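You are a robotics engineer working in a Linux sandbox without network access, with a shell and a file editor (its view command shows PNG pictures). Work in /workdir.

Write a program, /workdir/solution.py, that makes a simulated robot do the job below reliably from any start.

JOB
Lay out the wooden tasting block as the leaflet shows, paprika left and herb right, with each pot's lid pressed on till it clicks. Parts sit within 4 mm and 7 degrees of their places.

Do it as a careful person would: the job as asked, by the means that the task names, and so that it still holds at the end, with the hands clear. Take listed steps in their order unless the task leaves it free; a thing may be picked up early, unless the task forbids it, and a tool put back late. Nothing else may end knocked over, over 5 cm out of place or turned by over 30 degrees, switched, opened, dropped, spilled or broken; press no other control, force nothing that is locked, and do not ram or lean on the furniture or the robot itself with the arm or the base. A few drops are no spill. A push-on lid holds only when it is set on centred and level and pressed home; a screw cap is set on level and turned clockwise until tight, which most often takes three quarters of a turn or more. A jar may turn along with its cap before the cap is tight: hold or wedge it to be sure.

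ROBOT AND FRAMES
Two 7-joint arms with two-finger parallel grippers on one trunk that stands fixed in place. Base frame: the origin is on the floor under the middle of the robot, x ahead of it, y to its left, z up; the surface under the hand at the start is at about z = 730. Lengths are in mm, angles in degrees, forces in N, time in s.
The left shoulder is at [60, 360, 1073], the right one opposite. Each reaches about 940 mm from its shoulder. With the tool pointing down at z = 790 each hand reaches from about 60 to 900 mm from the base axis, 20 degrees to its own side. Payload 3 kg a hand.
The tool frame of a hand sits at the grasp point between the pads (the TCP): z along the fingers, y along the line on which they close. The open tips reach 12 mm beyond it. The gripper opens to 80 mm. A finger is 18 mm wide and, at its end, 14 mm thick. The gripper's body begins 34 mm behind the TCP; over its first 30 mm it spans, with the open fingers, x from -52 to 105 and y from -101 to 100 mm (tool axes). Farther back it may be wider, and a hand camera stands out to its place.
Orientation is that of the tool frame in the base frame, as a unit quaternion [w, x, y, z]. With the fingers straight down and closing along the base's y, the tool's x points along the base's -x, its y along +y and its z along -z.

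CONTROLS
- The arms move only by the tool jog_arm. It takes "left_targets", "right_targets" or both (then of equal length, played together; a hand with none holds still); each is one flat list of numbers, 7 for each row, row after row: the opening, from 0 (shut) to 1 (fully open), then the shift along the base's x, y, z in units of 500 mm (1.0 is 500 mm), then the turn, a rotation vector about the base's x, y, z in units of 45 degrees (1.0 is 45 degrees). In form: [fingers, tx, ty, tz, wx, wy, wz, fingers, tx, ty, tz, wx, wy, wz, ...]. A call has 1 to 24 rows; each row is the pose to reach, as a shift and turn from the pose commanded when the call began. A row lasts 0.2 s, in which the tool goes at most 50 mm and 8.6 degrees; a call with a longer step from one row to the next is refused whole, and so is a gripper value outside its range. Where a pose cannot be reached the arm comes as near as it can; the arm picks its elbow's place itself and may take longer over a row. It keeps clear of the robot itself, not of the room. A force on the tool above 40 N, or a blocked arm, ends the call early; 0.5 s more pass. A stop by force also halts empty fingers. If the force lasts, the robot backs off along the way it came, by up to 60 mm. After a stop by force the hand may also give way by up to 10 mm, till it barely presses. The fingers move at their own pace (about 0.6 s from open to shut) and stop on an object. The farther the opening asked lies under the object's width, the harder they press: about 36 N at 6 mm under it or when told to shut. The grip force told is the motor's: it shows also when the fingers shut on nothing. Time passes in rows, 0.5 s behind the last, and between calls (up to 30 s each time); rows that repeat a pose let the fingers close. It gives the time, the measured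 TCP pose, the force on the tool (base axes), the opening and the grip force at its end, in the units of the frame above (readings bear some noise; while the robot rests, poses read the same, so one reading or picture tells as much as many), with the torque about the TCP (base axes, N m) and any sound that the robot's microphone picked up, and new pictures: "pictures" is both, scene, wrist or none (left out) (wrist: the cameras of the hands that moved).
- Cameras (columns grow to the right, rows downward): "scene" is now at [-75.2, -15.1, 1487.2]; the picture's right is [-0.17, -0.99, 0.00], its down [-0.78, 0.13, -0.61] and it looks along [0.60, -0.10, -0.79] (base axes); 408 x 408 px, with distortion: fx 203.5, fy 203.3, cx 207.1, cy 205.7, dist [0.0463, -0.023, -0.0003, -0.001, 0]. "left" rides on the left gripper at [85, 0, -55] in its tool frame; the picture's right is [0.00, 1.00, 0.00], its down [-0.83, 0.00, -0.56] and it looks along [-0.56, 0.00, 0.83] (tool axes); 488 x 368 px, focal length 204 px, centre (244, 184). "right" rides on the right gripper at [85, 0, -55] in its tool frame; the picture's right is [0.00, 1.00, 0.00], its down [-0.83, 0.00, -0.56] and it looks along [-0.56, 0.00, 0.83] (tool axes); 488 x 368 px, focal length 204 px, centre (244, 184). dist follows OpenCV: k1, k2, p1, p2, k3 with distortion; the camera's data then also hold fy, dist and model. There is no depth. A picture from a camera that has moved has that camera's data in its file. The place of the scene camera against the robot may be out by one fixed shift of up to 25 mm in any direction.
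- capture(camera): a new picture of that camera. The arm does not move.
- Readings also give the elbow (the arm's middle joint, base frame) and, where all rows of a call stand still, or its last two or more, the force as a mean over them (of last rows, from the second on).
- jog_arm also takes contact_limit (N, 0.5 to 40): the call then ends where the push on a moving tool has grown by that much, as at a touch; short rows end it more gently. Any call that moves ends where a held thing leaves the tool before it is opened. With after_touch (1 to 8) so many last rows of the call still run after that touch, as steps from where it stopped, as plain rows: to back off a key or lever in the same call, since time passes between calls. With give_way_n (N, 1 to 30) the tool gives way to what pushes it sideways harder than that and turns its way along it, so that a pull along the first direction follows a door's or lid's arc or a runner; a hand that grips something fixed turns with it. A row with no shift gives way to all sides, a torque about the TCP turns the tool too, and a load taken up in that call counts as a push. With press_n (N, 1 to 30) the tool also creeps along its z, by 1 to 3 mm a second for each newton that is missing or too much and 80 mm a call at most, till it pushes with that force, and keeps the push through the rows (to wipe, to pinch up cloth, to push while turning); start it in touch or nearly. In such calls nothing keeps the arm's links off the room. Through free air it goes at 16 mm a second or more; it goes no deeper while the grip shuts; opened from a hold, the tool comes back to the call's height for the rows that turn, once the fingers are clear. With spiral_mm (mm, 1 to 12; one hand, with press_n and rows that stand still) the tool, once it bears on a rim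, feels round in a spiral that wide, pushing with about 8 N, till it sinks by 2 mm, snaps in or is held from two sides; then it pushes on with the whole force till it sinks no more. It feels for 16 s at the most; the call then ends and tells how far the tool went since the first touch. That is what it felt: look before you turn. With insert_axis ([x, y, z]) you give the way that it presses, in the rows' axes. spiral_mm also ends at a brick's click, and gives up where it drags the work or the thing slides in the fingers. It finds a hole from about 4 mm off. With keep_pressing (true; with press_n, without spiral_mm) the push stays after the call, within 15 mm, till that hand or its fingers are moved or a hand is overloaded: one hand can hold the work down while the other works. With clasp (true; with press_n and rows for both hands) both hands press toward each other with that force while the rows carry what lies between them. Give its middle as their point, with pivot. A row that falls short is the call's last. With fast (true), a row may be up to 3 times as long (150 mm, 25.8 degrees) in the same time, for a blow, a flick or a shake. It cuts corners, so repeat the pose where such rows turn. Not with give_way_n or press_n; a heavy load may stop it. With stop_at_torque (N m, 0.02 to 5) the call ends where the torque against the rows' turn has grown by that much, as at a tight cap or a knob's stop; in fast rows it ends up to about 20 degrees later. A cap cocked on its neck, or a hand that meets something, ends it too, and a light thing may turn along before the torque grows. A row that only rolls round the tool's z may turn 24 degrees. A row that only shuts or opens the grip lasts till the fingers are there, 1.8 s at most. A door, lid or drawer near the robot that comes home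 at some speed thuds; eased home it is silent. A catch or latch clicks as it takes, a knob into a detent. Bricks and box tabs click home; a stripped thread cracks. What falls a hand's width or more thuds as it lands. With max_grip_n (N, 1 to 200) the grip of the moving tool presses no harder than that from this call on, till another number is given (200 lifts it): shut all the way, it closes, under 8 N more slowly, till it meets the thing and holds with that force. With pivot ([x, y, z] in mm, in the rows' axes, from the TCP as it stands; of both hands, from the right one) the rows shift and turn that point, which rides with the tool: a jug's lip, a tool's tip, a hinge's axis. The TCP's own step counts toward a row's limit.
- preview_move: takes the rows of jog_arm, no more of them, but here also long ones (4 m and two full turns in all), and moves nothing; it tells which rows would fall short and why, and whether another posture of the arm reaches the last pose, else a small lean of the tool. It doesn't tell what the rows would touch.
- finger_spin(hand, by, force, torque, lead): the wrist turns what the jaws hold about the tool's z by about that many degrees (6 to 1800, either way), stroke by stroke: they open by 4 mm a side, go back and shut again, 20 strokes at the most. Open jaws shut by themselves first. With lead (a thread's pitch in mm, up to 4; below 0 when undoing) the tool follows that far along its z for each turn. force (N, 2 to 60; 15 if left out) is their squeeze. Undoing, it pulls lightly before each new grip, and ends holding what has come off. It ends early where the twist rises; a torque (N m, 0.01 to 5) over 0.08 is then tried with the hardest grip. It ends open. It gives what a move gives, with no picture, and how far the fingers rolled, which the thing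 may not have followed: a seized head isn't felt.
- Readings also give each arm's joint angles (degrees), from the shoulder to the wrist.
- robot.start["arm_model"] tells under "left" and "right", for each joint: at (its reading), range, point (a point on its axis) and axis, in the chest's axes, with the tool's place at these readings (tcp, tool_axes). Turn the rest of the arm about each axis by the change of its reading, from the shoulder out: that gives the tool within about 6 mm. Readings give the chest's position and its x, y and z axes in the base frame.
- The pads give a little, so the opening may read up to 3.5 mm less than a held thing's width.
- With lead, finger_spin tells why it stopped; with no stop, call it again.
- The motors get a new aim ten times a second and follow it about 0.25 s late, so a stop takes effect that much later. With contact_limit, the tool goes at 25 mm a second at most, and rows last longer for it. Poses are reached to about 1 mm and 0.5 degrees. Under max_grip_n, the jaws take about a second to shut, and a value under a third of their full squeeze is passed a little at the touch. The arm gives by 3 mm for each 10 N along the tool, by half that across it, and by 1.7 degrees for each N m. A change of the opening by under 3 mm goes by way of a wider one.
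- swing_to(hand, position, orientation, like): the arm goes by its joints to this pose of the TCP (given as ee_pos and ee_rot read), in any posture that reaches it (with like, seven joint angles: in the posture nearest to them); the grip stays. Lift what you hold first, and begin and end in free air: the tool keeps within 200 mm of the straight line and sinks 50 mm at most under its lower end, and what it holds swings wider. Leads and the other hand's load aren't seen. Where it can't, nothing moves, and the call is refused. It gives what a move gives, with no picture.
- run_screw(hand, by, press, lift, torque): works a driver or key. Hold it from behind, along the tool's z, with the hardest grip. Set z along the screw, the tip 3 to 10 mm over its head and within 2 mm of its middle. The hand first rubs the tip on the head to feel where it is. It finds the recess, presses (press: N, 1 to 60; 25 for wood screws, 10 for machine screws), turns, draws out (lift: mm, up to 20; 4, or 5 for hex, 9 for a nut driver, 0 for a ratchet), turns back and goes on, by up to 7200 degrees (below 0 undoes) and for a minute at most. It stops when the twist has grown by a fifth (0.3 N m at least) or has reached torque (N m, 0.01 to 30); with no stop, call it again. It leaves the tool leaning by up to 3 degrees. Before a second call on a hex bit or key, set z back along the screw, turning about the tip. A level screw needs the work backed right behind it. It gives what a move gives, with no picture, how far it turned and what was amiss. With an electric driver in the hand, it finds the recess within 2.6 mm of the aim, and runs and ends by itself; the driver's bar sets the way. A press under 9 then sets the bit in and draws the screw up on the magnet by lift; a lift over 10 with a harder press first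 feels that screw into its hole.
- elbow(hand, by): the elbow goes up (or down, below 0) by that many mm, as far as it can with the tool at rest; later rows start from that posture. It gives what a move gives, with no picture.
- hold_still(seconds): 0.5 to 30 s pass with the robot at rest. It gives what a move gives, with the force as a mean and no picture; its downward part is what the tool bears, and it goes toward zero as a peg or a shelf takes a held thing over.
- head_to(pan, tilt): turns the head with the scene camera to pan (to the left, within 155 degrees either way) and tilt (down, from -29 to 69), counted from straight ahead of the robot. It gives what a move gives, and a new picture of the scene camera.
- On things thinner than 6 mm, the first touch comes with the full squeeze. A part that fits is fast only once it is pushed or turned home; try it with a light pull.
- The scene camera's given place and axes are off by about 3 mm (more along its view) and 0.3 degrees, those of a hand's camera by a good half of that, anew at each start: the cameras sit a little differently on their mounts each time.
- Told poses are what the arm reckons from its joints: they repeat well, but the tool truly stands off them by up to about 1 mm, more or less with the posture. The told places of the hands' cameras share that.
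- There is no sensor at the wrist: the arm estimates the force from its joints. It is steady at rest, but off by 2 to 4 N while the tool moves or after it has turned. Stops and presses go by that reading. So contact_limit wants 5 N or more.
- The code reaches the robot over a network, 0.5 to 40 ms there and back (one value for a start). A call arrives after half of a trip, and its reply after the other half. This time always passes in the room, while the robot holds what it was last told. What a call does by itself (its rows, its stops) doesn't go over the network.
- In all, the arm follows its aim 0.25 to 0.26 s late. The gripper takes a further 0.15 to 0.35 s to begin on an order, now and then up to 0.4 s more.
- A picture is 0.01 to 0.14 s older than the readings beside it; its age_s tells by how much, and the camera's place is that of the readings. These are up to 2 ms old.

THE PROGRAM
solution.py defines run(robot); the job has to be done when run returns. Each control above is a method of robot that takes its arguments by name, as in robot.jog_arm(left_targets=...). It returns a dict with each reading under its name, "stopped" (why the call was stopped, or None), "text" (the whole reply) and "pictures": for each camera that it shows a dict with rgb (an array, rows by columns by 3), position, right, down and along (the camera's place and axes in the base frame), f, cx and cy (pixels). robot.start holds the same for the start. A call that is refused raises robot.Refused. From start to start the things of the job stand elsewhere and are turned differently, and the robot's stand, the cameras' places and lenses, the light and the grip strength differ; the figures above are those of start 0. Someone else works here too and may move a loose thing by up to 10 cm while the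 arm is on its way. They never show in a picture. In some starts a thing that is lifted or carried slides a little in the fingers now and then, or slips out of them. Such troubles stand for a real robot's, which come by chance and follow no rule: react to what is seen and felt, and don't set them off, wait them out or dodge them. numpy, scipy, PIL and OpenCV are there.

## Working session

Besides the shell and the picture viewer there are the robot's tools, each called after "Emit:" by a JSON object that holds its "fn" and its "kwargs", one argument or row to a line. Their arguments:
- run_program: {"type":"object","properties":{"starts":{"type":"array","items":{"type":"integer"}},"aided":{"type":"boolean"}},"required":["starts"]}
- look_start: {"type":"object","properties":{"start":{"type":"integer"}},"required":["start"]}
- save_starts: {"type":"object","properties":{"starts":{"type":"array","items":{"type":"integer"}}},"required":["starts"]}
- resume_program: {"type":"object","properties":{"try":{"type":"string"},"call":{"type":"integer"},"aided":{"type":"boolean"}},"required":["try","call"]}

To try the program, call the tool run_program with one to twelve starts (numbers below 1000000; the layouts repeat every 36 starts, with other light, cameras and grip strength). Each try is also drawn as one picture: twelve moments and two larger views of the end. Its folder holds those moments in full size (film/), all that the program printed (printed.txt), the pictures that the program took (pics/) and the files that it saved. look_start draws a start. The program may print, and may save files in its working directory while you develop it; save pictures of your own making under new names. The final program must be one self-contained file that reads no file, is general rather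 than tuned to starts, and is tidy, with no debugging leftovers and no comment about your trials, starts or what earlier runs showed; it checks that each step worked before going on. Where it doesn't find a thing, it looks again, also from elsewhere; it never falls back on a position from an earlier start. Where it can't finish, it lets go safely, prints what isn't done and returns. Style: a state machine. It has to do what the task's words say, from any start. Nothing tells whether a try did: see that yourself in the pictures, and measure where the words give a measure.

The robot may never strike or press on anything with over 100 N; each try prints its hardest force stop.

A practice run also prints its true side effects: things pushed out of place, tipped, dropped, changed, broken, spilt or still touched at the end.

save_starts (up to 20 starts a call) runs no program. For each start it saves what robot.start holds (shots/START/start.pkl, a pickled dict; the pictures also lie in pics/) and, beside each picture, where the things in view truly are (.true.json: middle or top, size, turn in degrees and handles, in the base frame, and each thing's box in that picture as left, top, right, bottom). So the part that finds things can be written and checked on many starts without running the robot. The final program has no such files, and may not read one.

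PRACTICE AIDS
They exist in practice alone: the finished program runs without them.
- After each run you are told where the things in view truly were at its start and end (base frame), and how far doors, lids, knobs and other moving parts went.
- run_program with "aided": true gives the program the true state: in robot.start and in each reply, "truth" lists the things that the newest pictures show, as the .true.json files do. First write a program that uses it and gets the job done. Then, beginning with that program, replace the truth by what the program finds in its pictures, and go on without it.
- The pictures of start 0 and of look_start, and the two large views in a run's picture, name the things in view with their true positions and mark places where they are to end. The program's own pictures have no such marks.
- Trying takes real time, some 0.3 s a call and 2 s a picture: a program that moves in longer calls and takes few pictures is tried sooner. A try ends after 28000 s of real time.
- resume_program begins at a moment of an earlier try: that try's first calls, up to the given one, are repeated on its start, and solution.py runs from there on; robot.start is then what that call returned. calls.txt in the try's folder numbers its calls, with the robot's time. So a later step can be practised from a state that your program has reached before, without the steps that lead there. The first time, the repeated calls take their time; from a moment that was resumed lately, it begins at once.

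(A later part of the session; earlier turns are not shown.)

```bash
cd /workdir; cat src/f_job.py
```

```text
from c_plan import *


# ---------------------------------------------------------------------------------------------- the job

class State(Enum):
    WAKE = auto()
    SURVEY = auto()
    CALIBRATE = auto()
    TAKE_STOCK = auto()
    CHOOSE = auto()
    SEEK = auto()
    APPROACH = auto()
    GRASP = auto()
    CARRY = auto()
    INSERT = auto()
    PRESS_LID = auto()
    DIVERT = auto()
    OFFER = auto()
    TAKE_OVER = auto()
    WITHDRAW = auto()
    RELEASE = auto()
    SET_DOWN = auto()
    INSPECT = auto()
    SIGHT = auto()
    STRAIGHTEN = auto()
    RECOVER = auto()
    FINISH = auto()
    DONE = auto()


# Rounds of views over the whole table: the hand, and its place and yaw.
SURVEYS = [[("left", (620, 140, 1000), 0), ("right", (620, -130, 1000), 0), ("right", (620, -380, 1000), 0)],
           [("left", (580, 230, 980), -25), ("left", (620, 0, 980), 0), ("right", (620, -250, 980), 0),
            ("right", (580, -470, 980), 25)],
           [("left", (520, 150, 1040), 10), ("left", (660, 60, 960), -30), ("right", (660, -260, 960), 30),
            ("right", (520, -350, 1040), -10)]]
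# Offsets at which a part is tried over its opening, one after the other.
OFFSETS = [(0, 0), (3.5, 3.5), (0, 0), (0, 1.6), (0, -1.6), (1.4, 0), (-1.4, 0), (0, 3.2), (0, -3.2), (2.8, 0), (-2.8, 0)]
MOST_TRIES, MOST_SEARCHES, MOST_SETBACKS = 12, 3, 20


class Job:
    """The state machine. Each state is a method that takes one step, checks it and gives the next state."""

    def __init__(self, robot):
        self.body = Body(robot)
        self.arms = list(self.body.arms.values())
        self.scene = Scene()
        self.views, self.places, self.seats, self.leaning = [], [], [], []
        self.transfer = self.partner = None
        self.visits, self.searches, self.tries = Counter(), Counter(), Counter()

    def run(self):
        state = State.WAKE
        while state is not State.DONE:
            self.visits[state] += 1
            try:
                state = getattr(self, state.name.lower())()
            except Setback as setback:
                print(f"{state.name}: {setback}")
                state = State.RECOVER if self.visits[State.RECOVER] < MOST_SETBACKS + 5 else State.DONE
        self.report()

    # ------------------------------------------------------------------------------------------ looking

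    def use(self, arm):
        """Only one arm is over the table at a time."""
        for other in self.arms:
            if other is not arm and not other.parked:
                other.travel(other.parking)

    def look(self, arm):
        picture = self.body.call("capture", camera=arm.name)["pictures"][arm.name]
        low, high, fingers = gripper_boxes(arm.opening)
        solids = [(arm.pose, a - 1, b + 1) for a, b in zip(low[:fingers + 1], high[:fingers + 1])]
        return View(picture, arm, solids + (self.held.solids if self.held else []))

    def look_from(self, stations):
        views = []
        for arm, pose in stations:
            self.use(arm)
            arm.travel(pose)
            views.append(self.look(arm))
        return views

    def look_around(self, thing, arm=None):
        """Three views of a thing, from the hand that holds a part, or else from the nearer one."""
        target = thing.middle
        nearer = max(self.arms, key=lambda arm: arm.kinematics.spare_reach(tool_pose(target[:3, 3])) - 60 * arm.parked)
        arm = self.held.carrier if self.held else arm or nearer
        return self.look_from([(arm, pose) for pose in arm.vantages(target)])

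    def look_over_table(self, round_number):
        stations = [(self.body.arms[name], tool_pose(position, yaw, -15))
                    for name, position, yaw in SURVEYS[round_number % len(SURVEYS)]]
        return self.look_from([(arm, pose) for arm, pose in stations if not self.held or arm is self.held.carrier])

    # ------------------------------------------------------------------------------------------ what is where

    @property
    def held(self):
        return next((thing for thing in self.scene.things if thing.held), None)

    def occupant(self, place):
        return next((part for part in self.scene.others() if part.kind == place.kind
                     and part.carrier is place.carrier and distance(part.pose, place.pose) < 4), None)

    def is_done(self, place):
        part = self.occupant(place)
        return part is not None and (part.kind != "lid" or part.clicked)

    def spare_parts(self, place):
        placed = [self.occupant(other) for other in self.places if self.is_done(other)]
        return [part for part in self.scene.others(*placed) if place.takes(part) and self.tries[part] < MOST_TRIES]

    def vacancies(self, part):
        """The empty places that take a part: those of the leaflet, and the holders' seats."""
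        return [place for place in self.places + self.seats if place.takes(part) and not self.occupant(place)]

    def missing(self):
        return [thing for thing in self.scene.things if thing.lost and self.searches[thing] < MOST_SEARCHES]

    # ------------------------------------------------------------------------------------------ getting ready

    def wake(self):
        for arm in self.arms:
            arm.set_opening(80.0)
            arm.unfold()
            arm.travel(arm.parking)
        return State.SURVEY

    def survey(self):
        if self.visits[State.SURVEY] > 2 * len(SURVEYS):
            return State.FINISH
        self.views = self.look_over_table(self.visits[State.SURVEY] - 1)
        return State.CALIBRATE if self.scene.find_block(self.views) else State.SURVEY

    def calibrate(self):
        """Find how each hand's camera sits on its mount, from the block's edges seen from three sides.
        The left arm is then made to agree with the right one on where the block is."""
        block = self.scene.block
        for arm in reversed(self.arms):
            views = self.look_around(block, arm)
            found = fit(block.looks, block.pose, views, (), ON_LEVEL + MOUNT_PLAY, reaches=(6, 4, 3, 1.5, 1.5))
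            if found.support < 0.6:
                return State.SURVEY
            if arm.name == "right":
                block.set_pose(found.pose)
            bias = shift(*(block.pose - found.pose)[:3, 3])
            arm.correct(bias, found.mount)
            self.views = [view.remounted(found.mount, bias) if view.arm is arm else view for view in self.views]
        return State.TAKE_STOCK

    def take_stock(self):
        if not self.scene.take_stock(self.views):
            return State.SURVEY
        self.places = leaflet_places(self.scene)
        self.seats = [Place(part.kind, None, part.carrier, part.local) for part in self.scene.things if part.carrier]
        return State.CHOOSE

    # ------------------------------------------------------------------------------------------ one part

    def choose(self):
        """Plan for the leaflet's first place that is still open, with a part that is astray if there is one.
        Where no way is found to take a part as it seems to stand, it is looked at again from close by."""
        if self.missing():
            return State.SEEK
        for place in self.places:
            ready = place.carrier.carrier is not None if place.kind == "lid" else True
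            if ready and not (self.is_done(place) or place.carrier.lost or self.tries[place] >= MOST_TRIES):
                parts = self.spare_parts(place)
                plans = [transfer for part in parts if (transfer := plan(self.scene, self.arms, part, place)).arm]
                if plans:
                    self.transfer = min(plans, key=lambda transfer: (not transfer.part.astray, transfer.cost))
                    self.tries[self.transfer.part] += 2
                    return State.APPROACH
                if parts and self.tries[parts[0]] < MOST_TRIES / 2:
                    self.tries[parts[0]] += 3
                    parts[0].lost = True
                    return State.SEEK
        return State.INSPECT

    def seek(self):
        """Look for a lost thing near where it was, then all over the table, then from close by where it seems to be."""
        thing = self.missing()[0]
        vacancies = self.vacancies(thing)
        earlier = self.views[:3] if self.searches[thing] and thing.kind in THIN + ROUND else []
        self.views = self.look_around(thing)
        if not self.scene.find_again(thing, self.views, vacancies, area_around(thing.pose, 170)):
            self.views = earlier + self.views + self.look_over_table(self.searches[thing])
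            self.scene.find_again(thing, self.views, vacancies, TABLE_AREA)
        if thing.astray or thing.lost:
            self.scene.find_again(thing, self.look_around(thing), vacancies, area_around(thing.middle, 70))
        again = thing.lost or self.visits[State.SEEK] > MOST_SETBACKS
        self.searches[thing] = self.searches[thing] + 1 if again else 0
        return State.SEEK if self.missing() else State.DIVERT if self.held else State.CHOOSE

    def watch(self, arm, goal, height, things):
        """Come down to a height over a goal, measuring some things on the way; tells whether they kept still."""
        poses, views = [thing.pose for thing in things], []
        arm.travel(arm.above(goal()))
        for lower in (False, True):
            if lower:
                arm.go(shift(z=height) @ goal(), 15)
            views.append(self.look(arm))
            for thing, pose in zip(things, poses):
                thing.lost = not self.scene.measure(thing, views)
                turned = thing.kind not in ROUND and angle_between(thing.pose, pose) > 3
                if thing.lost or turned or distance(thing.pose, pose) > 6:
                    return False
        return True

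    def approach(self):
        arm, part = self.transfer.arm, self.transfer.part
        self.use(arm)
        arm.set_opening(self.transfer.grasp.open_to_take)
        anchors = [] if part.astray else [part.carrier if part.kind in THIN else part]
        return State.GRASP if self.watch(arm, lambda: lifted(self.transfer.take, 30), 15, anchors) else State.CHOOSE

    def close_on(self, transfer):
        """Feel the way to a part and close the fingers on it, gently where they meet its edges."""
        arm, part, grasp = transfer.arm, transfer.part, transfer.grasp
        arm.line(transfer.take, 4, contact_limit=8)
        if distance(arm.pose, transfer.take) > grasp.slack:
            raise Setback(f"the fingers did not get round the {part}")
        if not grasp.plain:
            transfer.grasp = replace(grasp, pose=inverse(part.pose) @ arm.pose)
        arm.set_opening(0.0, max_grip_n=15 if grasp.width > GRASP_WIDTH[part.kind] else 200)
        if not transfer.holding:
            raise Setback(f"the fingers did not close on the {part}")
        part.put_on(arm, inverse(transfer.grasp.pose))

    def grasp(self):
        arm, part = self.transfer.arm, self.transfer.part
        part.lost = True
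        arm.go(lifted(self.transfer.take, 30), 8)
        self.close_on(self.transfer)
        part.lost = False
        arm.go(lifted(arm.aim, 25), 8)
        arm.rise(arm.TRAVEL_Z)
        return State.CARRY if self.transfer.grasp.plain else State.OFFER

    def check_hold(self):
        if not self.transfer.holding:
            raise Setback(f"the {self.transfer.part} slipped out")

    def rethink(self, change):
        """A part that has tumbled may lie in the hand turned otherwise than it seemed: take it to be so."""
        part, grasp = self.transfer.part, self.transfer.grasp
        if part.tumbled:
            self.transfer.grasp = replace(grasp, pose=change @ grasp.pose, plain=False)
            part.put_on(self.transfer.arm, inverse(self.transfer.grasp.pose))

    def carry(self):
        arm, place = self.transfer.arm, self.transfer.place
        targets = {"pot": [self.scene.block], "board": []}.get(place.carrier.kind, [place.carrier])
        steady = self.watch(arm, lambda: self.transfer.put, place.depth + 24, targets)
        self.check_hold()
        if not steady:
            return State.SEEK if self.missing() else State.DIVERT
        return State.PRESS_LID if place.carrier.kind == "pot" else State.INSERT

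    def insert(self):
        """Lower the part till it bears. It may have slid down in the fingers, so where it bears early, it is
        tried a little to the side as well: it is in when it goes much deeper than it does on the rim."""
        arm, place = self.transfer.arm, self.transfer.place
        lift, rim = place.depth + 24, 0.0
        for number, offset in enumerate(OFFSETS):
            put = place.pose @ shift(*offset) @ inverse(place.pose) @ self.transfer.put
            arm.go(shift(z=lift) @ put, 6)
            left = arm.touch(put, 8)
            if left < max(9, rim - 11) or not place.depth:
                return State.RELEASE
            rim = max(rim, left)
            lift = rim + 5 + (place.depth if number == 0 else 0)
            arm.go(shift(z=lift) @ put, 5)
        self.transfer.failures += 1
        if place.kind == "spoon":
            self.rethink(overturned("spoon"))
        raise Setback(f"the {self.transfer.part} did not go in")

    def press_lid(self):
        """Set the lid on, let it find the rim if it sits high, and press harder and harder till it clicks."""
        arm, put, place, clicks = self.transfer.arm, self.transfer.put, self.transfer.place, self.body.clicks
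        arm.go(shift(z=place.depth + 14) @ put, 6)
        left = arm.touch(put, 8)
        if left < -4.5 and self.body.clicks == clicks:
            place.carrier.lost = True
            raise Setback(f"the {place.carrier} is not there")
        if left > 3 and self.body.clicks == clicks:
            arm.jog([arm.aim] * 2, press_n=18, spiral_mm=4, insert_axis=[0, 0, -1])
        for force in (16, 22, 30):
            if self.body.clicks == clicks:
                arm.touch(arm.pose, force, step=1.0)
        if self.body.clicks == clicks:
            self.transfer.failures += 1
            self.rethink(overturned("lid"))
            raise Setback(f"the {self.transfer.part} did not click")
        self.transfer.part.clicked = True
        return State.RELEASE

    def destinations(self):
        """Where the part in hand may go: to its place, else to a holder's seat."""
        places = [self.transfer.place] + [seat for seat in self.vacancies(self.held) if seat in self.seats]
        return [place for place in places if self.tries[place] < MOST_TRIES and not place.carrier.lost]

    def divert(self):
        """Plan anew with a part in the hand. One that will not go in, held like this, needs a new grasp."""
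        self.check_hold()
        self.tries[self.transfer.place] += 1 + self.transfer.failures
        if self.transfer.failures > 1:
            return State.SET_DOWN
        if not self.transfer.grasp.plain:
            return State.OFFER
        transfer = plan_onward([self.transfer], self.destinations(), self.scene.obstacles())
        if transfer is None:
            return State.SET_DOWN
        self.transfer = transfer
        return State.CARRY

    def offer(self):
        """A part that was picked up as it lay is held up for the other hand."""
        arm = self.transfer.arm
        other = next(other for other in self.arms if other is not arm)
        taking = plan_takeover(self.transfer, other, self.destinations(), self.scene.obstacles())
        if taking is None or self.tries[self.transfer.place] >= MOST_TRIES:
            return State.SET_DOWN
        arm.travel(meeting_pose(self.transfer, taking) @ self.transfer.grasp.pose)
        self.check_hold()
        other.set_opening(taking.grasp.open_to_take)
        other.travel(taking.take @ shift(z=-90))
        self.partner = taking
        return State.TAKE_OVER

    def take_over(self):
        self.partner.arm.go(self.partner.take @ shift(z=-35), 10)
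        try:
            self.close_on(self.partner)
        except Setback:
            if self.partner.part.kind == "spoon":
                self.rethink(turn("z", 90))
            raise
        self.transfer, self.partner = self.partner, self.transfer
        return State.WITHDRAW

    def withdraw(self):
        """Of the two hands that met, the one that is not to keep the part opens and leaves."""
        leaving, self.partner = self.partner, None
        leaving.arm.set_opening(leaving.grasp.open_to_take, max_grip_n=200)
        leaving.arm.go(leaving.arm.aim @ shift(z=-90), 10)
        self.use(self.transfer.arm)
        return State.DIVERT

    def release(self):
        arm, part, place = self.transfer.arm, self.transfer.part, self.transfer.place
        arm.set_opening(self.transfer.grasp.open_to_leave)
        part.put_on(*((place.carrier, place.local) if place.depth else (None, place.pose)))
        arm.go(shift(z=45) @ arm.aim, 10)
        views = [self.look(arm)]
        if place.depth:
            self.scene.measure(place.carrier.carrier or place.carrier, views)
        part.lost = not self.scene.confirm(part, views)
        arm.rise(arm.TRAVEL_Z)
        return State.CHOOSE

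    def set_down(self):
        """Lay a part that cannot be put in on a free spot, to be found there and picked up anew."""
        arm, part, grasp = self.transfer.arm, self.transfer.part, self.transfer.grasp
        hanging = replace(self.transfer, grasp=grasp if grasp.plain else replace(grasp, pose=tool_pose((0, 0, 13))))
        rest = plan_onward([hanging], resting_places(self.scene, [arm], part), self.scene.obstacles())
        if rest is None:
            return State.FINISH
        arm.travel(arm.above(rest.put))
        arm.go(shift(z=75) @ rest.put, 10)
        arm.touch(rest.put, 8, step=4)
        arm.set_opening(grasp.open_to_take, max_grip_n=200)
        part.let_go()
        arm.go(shift(z=45) @ arm.aim, 10)
        return State.CHOOSE

    # ------------------------------------------------------------------------------------------ ending

    def recover(self):
        """After a setback: take the hand out of the way, and carry on from what it holds."""
        if not self.places:
            return State.WAKE if self.visits[State.RECOVER] < 4 else State.FINISH
        if self.partner:
            return State.WITHDRAW
        if self.held and not self.transfer.holding:
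            self.held.let_go()
        elif self.transfer and not self.held:
            self.transfer.part.misses.append(self.transfer.take)
        for arm in self.arms:
            if not self.held and arm.asked_opening == 0:
                arm.set_opening(self.transfer.grasp.open_to_take, max_grip_n=200)
            if arm.aim[2, 3] < arm.TRAVEL_Z - 30:
                arm.go(lifted(arm.aim, 30), 10)
            arm.rise(arm.TRAVEL_Z, 10)
        if self.visits[State.RECOVER] > MOST_SETBACKS:
            return State.FINISH
        return State.DIVERT if self.held else State.CHOOSE

    def inspect(self):
        """Look the block over from three sides; whatever is not in its place is sought and put there."""
        if self.visits[State.INSPECT] > 3:
            return State.FINISH
        block = self.scene.block
        views = self.look_around(block)
        block.lost = not self.scene.measure(block, views)
        parts = [part for part in map(self.occupant, self.places) if part and not block.lost]
        for part in parts:
            covered = any(other.carrier is part for other in parts)
            part.lost = not (covered or self.scene.confirm(part, views))
        return State.CHOOSE if self.missing() else State.SIGHT

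    def sight(self):
        """A jolt may have tipped a cracker against the side of its slot: look along the slots for such ones."""
        block, self.leaning = self.scene.block, []
        for flavour in FLAVOURS:
            crackers = [part for part in self.scene.others()
                        if (part.kind, part.flavour) == ("cracker", flavour) and part.carrier is block]
            arm, poses = easiest(self.arms, [part.pose for part in crackers], (0, 0, 165), (90, -90))
            views = self.look_from([(arm, pose) for pose in poses])
            if views and self.scene.measure(block, views):
                self.leaning += [(part, lean) for part in crackers if abs(lean := self.scene.lean(part, views)) > 4]
        return State.STRAIGHTEN if self.leaning and self.visits[State.SIGHT] < 5 else State.FINISH

    def straighten(self):
        """Set the fingertips lightly on the top of a leaning cracker, and draw it upright."""
        cracker, lean = self.leaning.pop()
        sway = HEIGHT["cracker"] * np.tan(np.radians(lean))
        arm, (top,) = easiest(self.arms, [cracker.pose], (0.8 * sway, 0, HEIGHT["cracker"] + 12), (0, 180))
        self.use(arm)
        arm.set_opening(4.0)
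        arm.travel(arm.above(top))
        arm.go(shift(z=4) @ top, 12)
        arm.touch(top, 6, step=1.0)
        arm.go(shift(*-sway * cracker.pose[:3, 0]) @ arm.aim, 1.5)
        arm.go(shift(z=8) @ arm.aim, 2.5)
        return State.STRAIGHTEN if self.leaning else State.SIGHT

    def finish(self):
        """Set down what is still in a hand, and take both hands away."""
        part = self.held
        if part:
            arm = part.carrier
            for _ in range(4):
                if arm.line(shift(z=-65) @ arm.aim, 4, contact_limit=8)["stopped"]:
                    break
            arm.set_opening(self.transfer.grasp.open_to_leave)
            part.let_go()
        for arm in self.arms:
            if not arm.parked:
                arm.travel(arm.parking)
        return State.DONE

    def report(self):
        undone = Counter(f"{place.flavour} {place.kind}" for place in self.places if not self.is_done(place))
        undone.update(f"{part} set upright" for part, _ in self.leaning)
        if not self.places:
            print("Not done: the set was not found complete, so nothing was laid out.")
        elif undone:
            print("Not done:", ", ".join(f"{count} x {name}" for name, count in undone.items()))
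        else:
            print("Done: every part is in its place, and both lids clicked.")


def run(robot):
    Job(robot).run()
```

```bash
cd /workdir; grep "lean\|SIGHT" runs/033_start28*/notes.txt | cut -c1-220 | tail -75; cat tmp/dev.py; cat tmp/tip.py; cat tmp/t7.py
```

```text
runs/033_start282/notes.txt: 702.3 #463 SIGHT pic 87
runs/033_start282/notes.txt: 712.0 #473     lean paprika cracker -74.0 4.0 true [4]
runs/033_start282/notes.txt: 712.0 #473     lean paprika cracker -22.0 -5.0 true [4]
runs/033_start282/notes.txt: 712.0 #473     lean paprika cracker -48.0 5.5 true [5]
runs/033_start282/notes.txt: 719.5 #482     lean herb cracker 48.0 5.0 true [6]
runs/033_start282/notes.txt: 719.5 #482     lean herb cracker 74.0 -1.5 true [0]
runs/033_start282/notes.txt: 719.5 #482     lean herb cracker 22.0 2.5 true [0]
runs/033_start282/notes.txt: 760.0 #505 SIGHT pic 93
runs/033_start282/notes.txt: 773.9 #515     lean paprika cracker -74.0 4.0 true [4]
runs/033_start282/notes.txt: 773.9 #515     lean paprika cracker -22.0 0.5 true [0]
runs/033_start282/notes.txt: 773.9 #515     lean paprika cracker -48.0 0.0 true [0]
runs/033_start282/notes.txt: 780.7 #524     lean herb cracker 48.0 1.0 true [0]
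runs/033_start282/notes.txt: 780.7 #524     lean herb cracker 74.0 0.0 true [0]
runs/033_start282/notes.txt: 780.7 #524     lean herb cracker 22.0 2.5 true [0]
runs/033_start283/notes.txt: 776.4 #529 SIGHT pic 100
runs/033_start283/notes.txt: 785.9 #539     lean paprika cracker -22.0 -6.0 true [6]
runs/033_start283/notes.txt: 785.9 #539     lean paprika cracker -48.0 0.5 true [0]
runs/033_start283/notes.txt: 785.9 #539     lean paprika cracker -74.0 4.0 true [4]
runs/033_start283/notes.txt: 793.4 #548     lean herb cracker 74.0 0.5 true [0]
runs/033_start283/notes.txt: 793.4 #548     lean herb cracker 22.0 2.0 true [0]
runs/033_start283/notes.txt: 793.4 #548     lean herb cracker 48.0 -4.0 true [5]
runs/033_start283/notes.txt: 805.9 #555 SIGHT pic 106
runs/033_start283/notes.txt: 815.5 #565     lean paprika cracker -22.0 1.0 true [0]
runs/033_start283/notes.txt: 815.5 #565     lean paprika cracker -48.0 0.5 true [0]
runs/033_start283/notes.txt: 815.5 #565     lean paprika cracker -74.0 4.0 true [4]
runs/033_start283/notes.txt: 822.9 #574     lean herb cracker 74.0 0.5 true [0]
runs/033_start283/notes.txt: 822.9 #574     lean herb cracker 22.0 2.0 true [0]
runs/033_start283/notes.txt: 822.9 #574     lean herb cracker 48.0 -4.0 true [5]
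runs/033_start287/notes.txt: 591.0 #415 SIGHT pic 82
runs/033_start287/notes.txt: 600.4 #425     lean paprika cracker -74.0 7.0 true [7]
runs/033_start287/notes.txt: 600.4 #425     lean paprika cracker -48.0 7.0 true [7]
runs/033_start287/notes.txt: 600.4 #425     lean paprika cracker -22.0 0.5 true [0]
runs/033_start287/notes.txt: 607.8 #434     lean herb cracker 48.0 0.0 true [0]
runs/033_start287/notes.txt: 607.8 #434     lean herb cracker 22.0 4.5 true [4]
runs/033_start287/notes.txt: 607.8 #434     lean herb cracker 74.0 -6.5 true [7]
runs/033_start287/notes.txt: 656.7 #465 SIGHT pic 88
runs/033_start287/notes.txt: 666.2 #475     lean paprika cracker -74.0 7.0 true [7]
runs/033_start287/notes.txt: 666.2 #475     lean paprika cracker -48.0 -1.0 true [0]
runs/033_start287/notes.txt: 666.2 #475     lean paprika cracker -22.0 0.5 true [0]
runs/033_start287/notes.txt: 673.7 #484     lean herb cracker 48.0 0.0 true [0]
runs/033_start287/notes.txt: 673.7 #484     lean herb cracker 22.0 0.0 true [0]
runs/033_start287/notes.txt: 673.7 #484     lean herb cracker 74.0 0.0 true [0]
runs/033_start287/notes.txt: 686.6 #491 SIGHT pic 94
runs/033_start287/notes.txt: 696.1 #501     lean paprika cracker -74.0 7.0 true [7]
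runs/033_start287/notes.txt: 696.1 #501     lean paprika cracker -48.0 -1.0 true [0]
runs/033_start287/notes.txt: 696.1 #501     lean paprika cracker -22.0 0.5 true [0]
runs/033_start287/notes.txt: 703.6 #510     lean herb cracker 48.0 0.0 true [0]
runs/033_start287/notes.txt: 703.6 #510     lean herb cracker 22.0 0.0 true [0]
runs/033_start287/notes.txt: 703.6 #510     lean herb cracker 74.0 0.0 true [0]
runs/033_start287/notes.txt: 716.7 #517 SIGHT pic 100
runs/033_start287/notes.txt: 726.1 #527     lean paprika cracker -74.0 -1.0 true [0]
runs/033_start287/notes.txt: 726.1 #527     lean paprika cracker -48.0 -0.5 true [0]
runs/033_start287/notes.txt: 726.1 #527     lean paprika cracker -22.0 0.5 true [0]
runs/033_start287/notes.txt: 733.5 #536     lean herb cracker 48.0 -1.5 true [0]
runs/033_start287/notes.txt: 733.5 #536     lean herb cracker 22.0 0.5 true [0]
runs/033_start287/notes.txt: 733.5 #536     lean herb cracker 74.0 0.0 true [0]
import pickle, time, traceback
LOG, CALLS, NOTES = [], [], []
CUR = {'state': '', 'job': None}
def note(*a):
    j = CUR['job']
    NOTES.append('%6.1f #%d ' % (j.body.reading['time_s'], len(CALLS)) + ' '.join(str(x) for x in a))
def fmt(p):
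    return '(%.1f %.1f %.1f y%.1f l%.1f)' % (*p[:3, 3], yaw_of(p), lean_of(p))
class Proxy:
    def __init__(s, r): s._r = r; s.start = r.start; s.Refused = r.Refused
    def __getattr__(s, n):
        f = getattr(s._r, n)
        def g(**k):
            r = f(**k); CALLS.append((n, k, {a: b for a, b in r.items() if a not in ('pictures', 'truth')}))
            if n == 'capture':
                P = dict(r['pictures'][k['camera']]); j = CUR['job']
                P['tag'] = CUR['state']; P['truth'] = r.get('truth'); P['t'] = j.body.reading['time_s']; P['call'] = len(CALLS)
                if k['camera'] != 'scene':
                    arm = j.body.arms[k['camera']]
                    P['ee'] = arm.pose[:3, 3]; P['R'] = arm.pose[:3, :3]; P['opening'] = arm.opening; P['hand'] = arm.name; P['mount'] = arm.mount; P['bias'] = arm.bias
                    P['things'] = [(t.kind, t.flavour, t.pose, t.lost, t.held, j.scene.things.index(t.carrier) if t.carrier in j.scene.things else None) for t in j.scene.things]
                LOG.append(P)
            if r.get('heard'): note('  HEARD', r['heard'])
            if r.get('stopped') and 'as much as was asked' not in r['stopped']: note('  STOPPED', r['stopped'])
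            return r
        return g
def _wrap_state(name):
    f = getattr(Job, name)
    def g(self):
        t = self.transfer
        CUR['state'] = name + (' %s' % t.part if t and t.part and name not in ('choose', 'inspect', 'seek', 'finish', 'sight', 'straighten') else '')
        note(CUR['state'].upper(), 'pic', len(LOG))
        try: r = f(self)
        except Setback as e:
            note('  SETBACK', e); raise
        if name in ('choose', 'divert') and r.name in ('APPROACH', 'CARRY'):
            t = self.transfer
            note('  plan', t.part, t.arm.name, 'cost %.0f' % t.cost, 'tilt %.0f' % tool_angles(t.take)[1], 'from', fmt(t.part.pose), 'to', t.place.carrier, fmt(t.place.pose), 'spin %.0f' % t.spin, '' if t.grasp.plain else 'PINCH w%.0f at %s' % (t.grasp.width, t.grasp.pose[:3, 3].round()))
        if name == 'take_over':
            t = self.transfer; note('  taken', t.arm.name, t.grasp.plain, t.grasp.pose[:3, 3].round(), 'op', t.arm.opening, self.partner.arm.opening, 'F', self.body.reading[t.arm.name + '_wrist_force'])
        if name == 'grasp': note('  held op', self.transfer.arm.opening)
        if name == 'calibrate':
            for a in self.arms: note('  mount', a.name, np.round(a.bias[:3, 3], 1), np.round(a.mount[:3, 3], 2), np.round(rotation_between(np.eye(4), a.mount), 2))
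        if name in ('take_stock', 'seek'):
            for t in self.scene.things:
                if name == 'take_stock' and t.carrier is None or t.lost or t.astray: note('   ', t, fmt(t.pose), 'LOST' * bool(t.lost))
        return r
    setattr(Job, name, g)
for _s in State:
    if _s.name != 'DONE': _wrap_state(_s.name.lower())
_try_at = Scene.try_at
def _ta(self, thing, pose, views):
    r = _try_at(self, thing, pose, views)
    if not CUR['state'].startswith(('survey', 'take_stock')):
        d = inverse(pose) @ r[0].pose
        note('    fit', thing, len(views), 'n%d s%.2f l%.2f d%.2f a%.2f' % (r[0].count, r[0].support, r[0].last_support, r[0].doubt, r[1]), 'move %.1f %.1f %.2f' % (d[0, 3], d[1, 3], yaw_of(d)), fmt(r[0].pose))
    return r
Scene.try_at = _ta
_search = Silhouettes.search
def _ss(self, area, likely):
    r = _search(self, area, likely); note('    silhouette', self.kind, len(self.views), 'q%.2f' % r[1], fmt(r[0]), 'seat' * any(r[0] is p for p in likely)); return r
Silhouettes.search = _ss
_confirm = Scene.confirm
def _cf(self, thing, views):
    r = _confirm(self, thing, views)
    if thing.kind in THIN: note('    confirm', thing, r, '%.2f' % self.share(thing, views))
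    return r
Scene.confirm = _cf
_lean = Scene.lean
def _ln(self, part, views):
    r = _lean(self, part, views); tr = [min(x['tilt'], 180 - x['tilt']) for P in LOG[-3:] for x in P.get('truth') or [] if 'cracker' in x['name'] and np.linalg.norm(x['centre'] - part.middle[:3, 3]) < 8]
    note('    lean', part, part.local[0, 3], r, 'true', tr[-1:]); return r
Scene.lean = _ln
_touch = Arm.touch
def _tc(self, goal, force, step=2.5):
    r = _touch(self, goal, force, step); note('    touch', force, 'left %.1f' % r, 'op', self.opening); return r
Arm.touch = _tc
def run(robot):
    t0 = time.process_time()
    job = Job(Proxy(robot)); CUR['job'] = job
    try: job.run()
    except Exception:
        print(traceback.format_exc()[-900:])
    finally:
        note('END cpu %.0f' % (time.process_time() - t0))
        open('notes.txt', 'w').write('\n'.join(NOTES) + '\n')
        pickle.dump(LOG, open('log.pkl', 'wb')); pickle.dump(CALLS, open('calls.pkl', 'wb'))
_inspect = Job.inspect
def _tip(self):
    r = _inspect(self)
    if r is State.SIGHT and not self.visits[State.SIGHT]:
        rng = np.random.default_rng(int(self.scene.block.pose[0, 3]))
        self.leaning = [(p, rng.choice([-7.5, 7.5])) for p in self.scene.all('cracker') if rng.random() < 0.7]
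        note('  TIPPING', [(p.local[0, 3], -l) for p, l in self.leaning])
        return State.STRAIGHTEN if self.leaning else r
    return r
Job.inspect = _tip
import pickle,glob,collections,numpy as np,sys
for f in sorted(glob.glob('/workdir/runs/%s/log.pkl'%sys.argv[1])):
    try: L=pickle.load(open(f,'rb'))
    except Exception as e: continue
    tracks=[]
    for i,P in enumerate(L):
        if not(isinstance(P,dict) and P.get('truth')): continue
        tr=P['truth']
        if isinstance(tr,dict): tr=sum([v for v in tr.values() if isinstance(v,list)],[])
        for t in tr:
            k=t['name'].split()[-1]
            if k in('cracker','sign','spoon') and 'centre' in t and t['centre'][2] in {'cracker':(779,780),'sign':(778,),'spoon':(787,)}[k]:
                c=np.array(t['centre'])
                T=next((T for T in tracks if T[0]==t['name'] and np.linalg.norm(T[1]-c)<8),None)
                if T is None: T=[t['name'],c,[]]; tracks.append(T)
                if not T[2] or T[2][-1][1]!=t['tilt']: T[2].append((i,t['tilt'],P.get('tag'),T[3] if len(T)>3 else None))
                if len(T)>3: T[3]=i
                else: T.append(i)
    for T in tracks:
        if any(x[1] not in(0,180) for x in T[2]): print(f.split('/')[-2],T[0],' | '.join('%s->%d:%s %s'%(x[3],x[0],x[1],x[2]) for x in T[2]))
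```

```bash
cd /workdir; sed -n '/TIPPING/,$p' runs/033_start287/notes.txt | cut -c1-200; python3 tmp/t7.py '033_start287' | cut -c1-400
```

```text
 541.8 #384   TIPPING [(np.float64(-74.0), np.float64(7.5)), (np.float64(-48.0), np.float64(7.5)), (np.float64(22.0), np.float64(7.5)), (np.float64(-22.0), np.float64(7.5))]
 541.8 #384 STRAIGHTEN pic 82
 551.2 #389     touch 6 left -0.0 op 5.0
 554.6 #391 STRAIGHTEN pic 82
 563.3 #397     touch 6 left 0.2 op 5.0
 566.7 #399 STRAIGHTEN pic 82
 575.7 #405     touch 6 left 0.2 op 4.7
 579.1 #407 STRAIGHTEN pic 82
 587.6 #413     touch 6 left 0.1 op 5.0
 591.0 #415 SIGHT pic 82
 600.4 #425     fit block 3 n324 s0.97 l1.00 d0.11 a0.98 move 0.1 -0.2 0.01 (487.3 -46.4 764.0 y-174.8 l0.0)
 600.4 #425     lean paprika cracker -74.0 7.0 true [7]
 600.4 #425     lean paprika cracker -48.0 7.0 true [7]
 600.4 #425     lean paprika cracker -22.0 0.5 true [0]
 607.8 #434     fit block 3 n301 s0.90 l0.84 d0.14 a1.00 move -0.4 -0.2 0.00 (487.7 -46.2 764.0 y-174.8 l0.0)
 607.8 #434     lean herb cracker 48.0 0.0 true [0]
 607.8 #434     lean herb cracker 22.0 4.5 true [4]
 607.8 #434     lean herb cracker 74.0 -6.5 true [7]
 607.8 #434 STRAIGHTEN pic 88
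 617.0 #439     touch 6 left 0.2 op 5.0
 620.4 #441 STRAIGHTEN pic 88
 629.2 #447     touch 6 left 0.4 op 5.0
 632.2 #449 STRAIGHTEN pic 88
 641.3 #455     touch 6 left -0.0 op 4.7
 644.7 #457 STRAIGHTEN pic 88
 653.3 #463     touch 6 left -0.0 op 5.0
 656.7 #465 SIGHT pic 88
 666.2 #475     fit block 3 n319 s0.96 l0.98 d0.12 a0.99 move 0.4 0.2 -0.00 (487.3 -46.5 764.0 y-174.8 l0.0)
 666.2 #475     lean paprika cracker -74.0 7.0 true [7]
 666.2 #475     lean paprika cracker -48.0 -1.0 true [0]
 666.2 #475     lean paprika cracker -22.0 0.5 true [0]
 673.7 #484     fit block 3 n299 s0.89 l0.82 d0.14 a1.00 move -0.2 -0.2 -0.01 (487.5 -46.3 764.0 y-174.8 l0.0)
 673.7 #484     lean herb cracker 48.0 0.0 true [0]
 673.7 #484     lean herb cracker 22.0 0.0 true [0]
 673.7 #484     lean herb cracker 74.0 0.0 true [0]
 673.7 #484 STRAIGHTEN pic 94
 683.2 #489     touch 6 left -0.0 op 4.7
 686.6 #491 SIGHT pic 94
 696.1 #501     fit block 3 n320 s0.96 l0.97 d0.11 a0.99 move 0.2 0.2 0.05 (487.3 -46.5 764.0 y-174.8 l0.0)
 696.1 #501     lean paprika cracker -74.0 7.0 true [7]
 696.1 #501     lean paprika cracker -48.0 -1.0 true [0]
 696.1 #501     lean paprika cracker -22.0 0.5 true [0]
 703.6 #510     fit block 3 n305 s0.91 l0.87 d0.14 a1.00 move -0.3 -0.2 -0.05 (487.6 -46.3 764.0 y-174.8 l0.0)
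 703.6 #510     lean herb cracker 48.0 0.0 true [0]
 703.6 #510     lean herb cracker 22.0 0.0 true [0]
 703.6 #510     lean herb cracker 74.0 0.0 true [0]
 703.6 #510 STRAIGHTEN pic 100
 713.2 #515     touch 6 left 0.2 op 4.7
 716.7 #517 SIGHT pic 100
 726.1 #527     fit block 3 n318 s0.95 l0.97 d0.11 a0.98 move 0.3 0.0 -0.00 (487.2 -46.3 764.0 y-174.8 l0.0)
 726.1 #527     lean paprika cracker -74.0 -1.0 true [0]
 726.1 #527     lean paprika cracker -48.0 -0.5 true [0]
 726.1 #527     lean paprika cracker -22.0 0.5 true [0]
 733.5 #536     fit block 3 n299 s0.89 l0.81 d0.14 a1.00 move -0.4 -0.0 0.04 (487.6 -46.3 764.0 y-174.8 l0.0)
 733.5 #536     lean herb cracker 48.0 -1.5 true [0]
 733.5 #536     lean herb cracker 22.0 0.5 true [0]
 733.5 #536     lean herb cracker 74.0 0.0 true [0]
 733.5 #536 FINISH pic 106
 738.0 #539 END cpu 24
033_start287 paprika cracker None->13:0 release paprika cracker | 32->33:6 release herb cracker | 35->36:7 carry herb cracker | 37->38:0 release herb cracker | 47->48:7 release herb sign | 81->82:0 sight
033_start287 paprika cracker None->18:0 release paprika cracker | 32->33:7 release herb cracker | 47->48:0 release herb sign | 67->68:7 release herb lid | 77->78:0 release spoon | 81->82:7 sight | 87->88:0 sight
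033_start287 paprika cracker None->23:0 release paprika cracker | 32->33:5 release herb cracker | 37->38:6 release herb cracker | 47->48:0 release herb sign | 67->68:7 release herb lid | 77->78:0 release spoon | 81->82:7 sight | 99->100:0 sight
033_start287 herb cracker None->28:0 release herb cracker | 32->33:3 release herb cracker | 37->38:0 release herb cracker | 47->48:3 release herb sign | 67->68:0 release herb lid | 77->78:3 release spoon | 81->82:4 sight | 87->88:0 sight
033_start287 herb cracker None->33:0 release herb cracker | 67->68:7 release herb lid | 77->78:0 release spoon
033_start287 herb cracker None->38:0 release herb cracker | 47->48:6 release herb sign | 67->68:7 release herb lid | 87->88:0 sight
033_start287 tasting spoon None->73:0 release spoon | 77->78:6 release spoon
```

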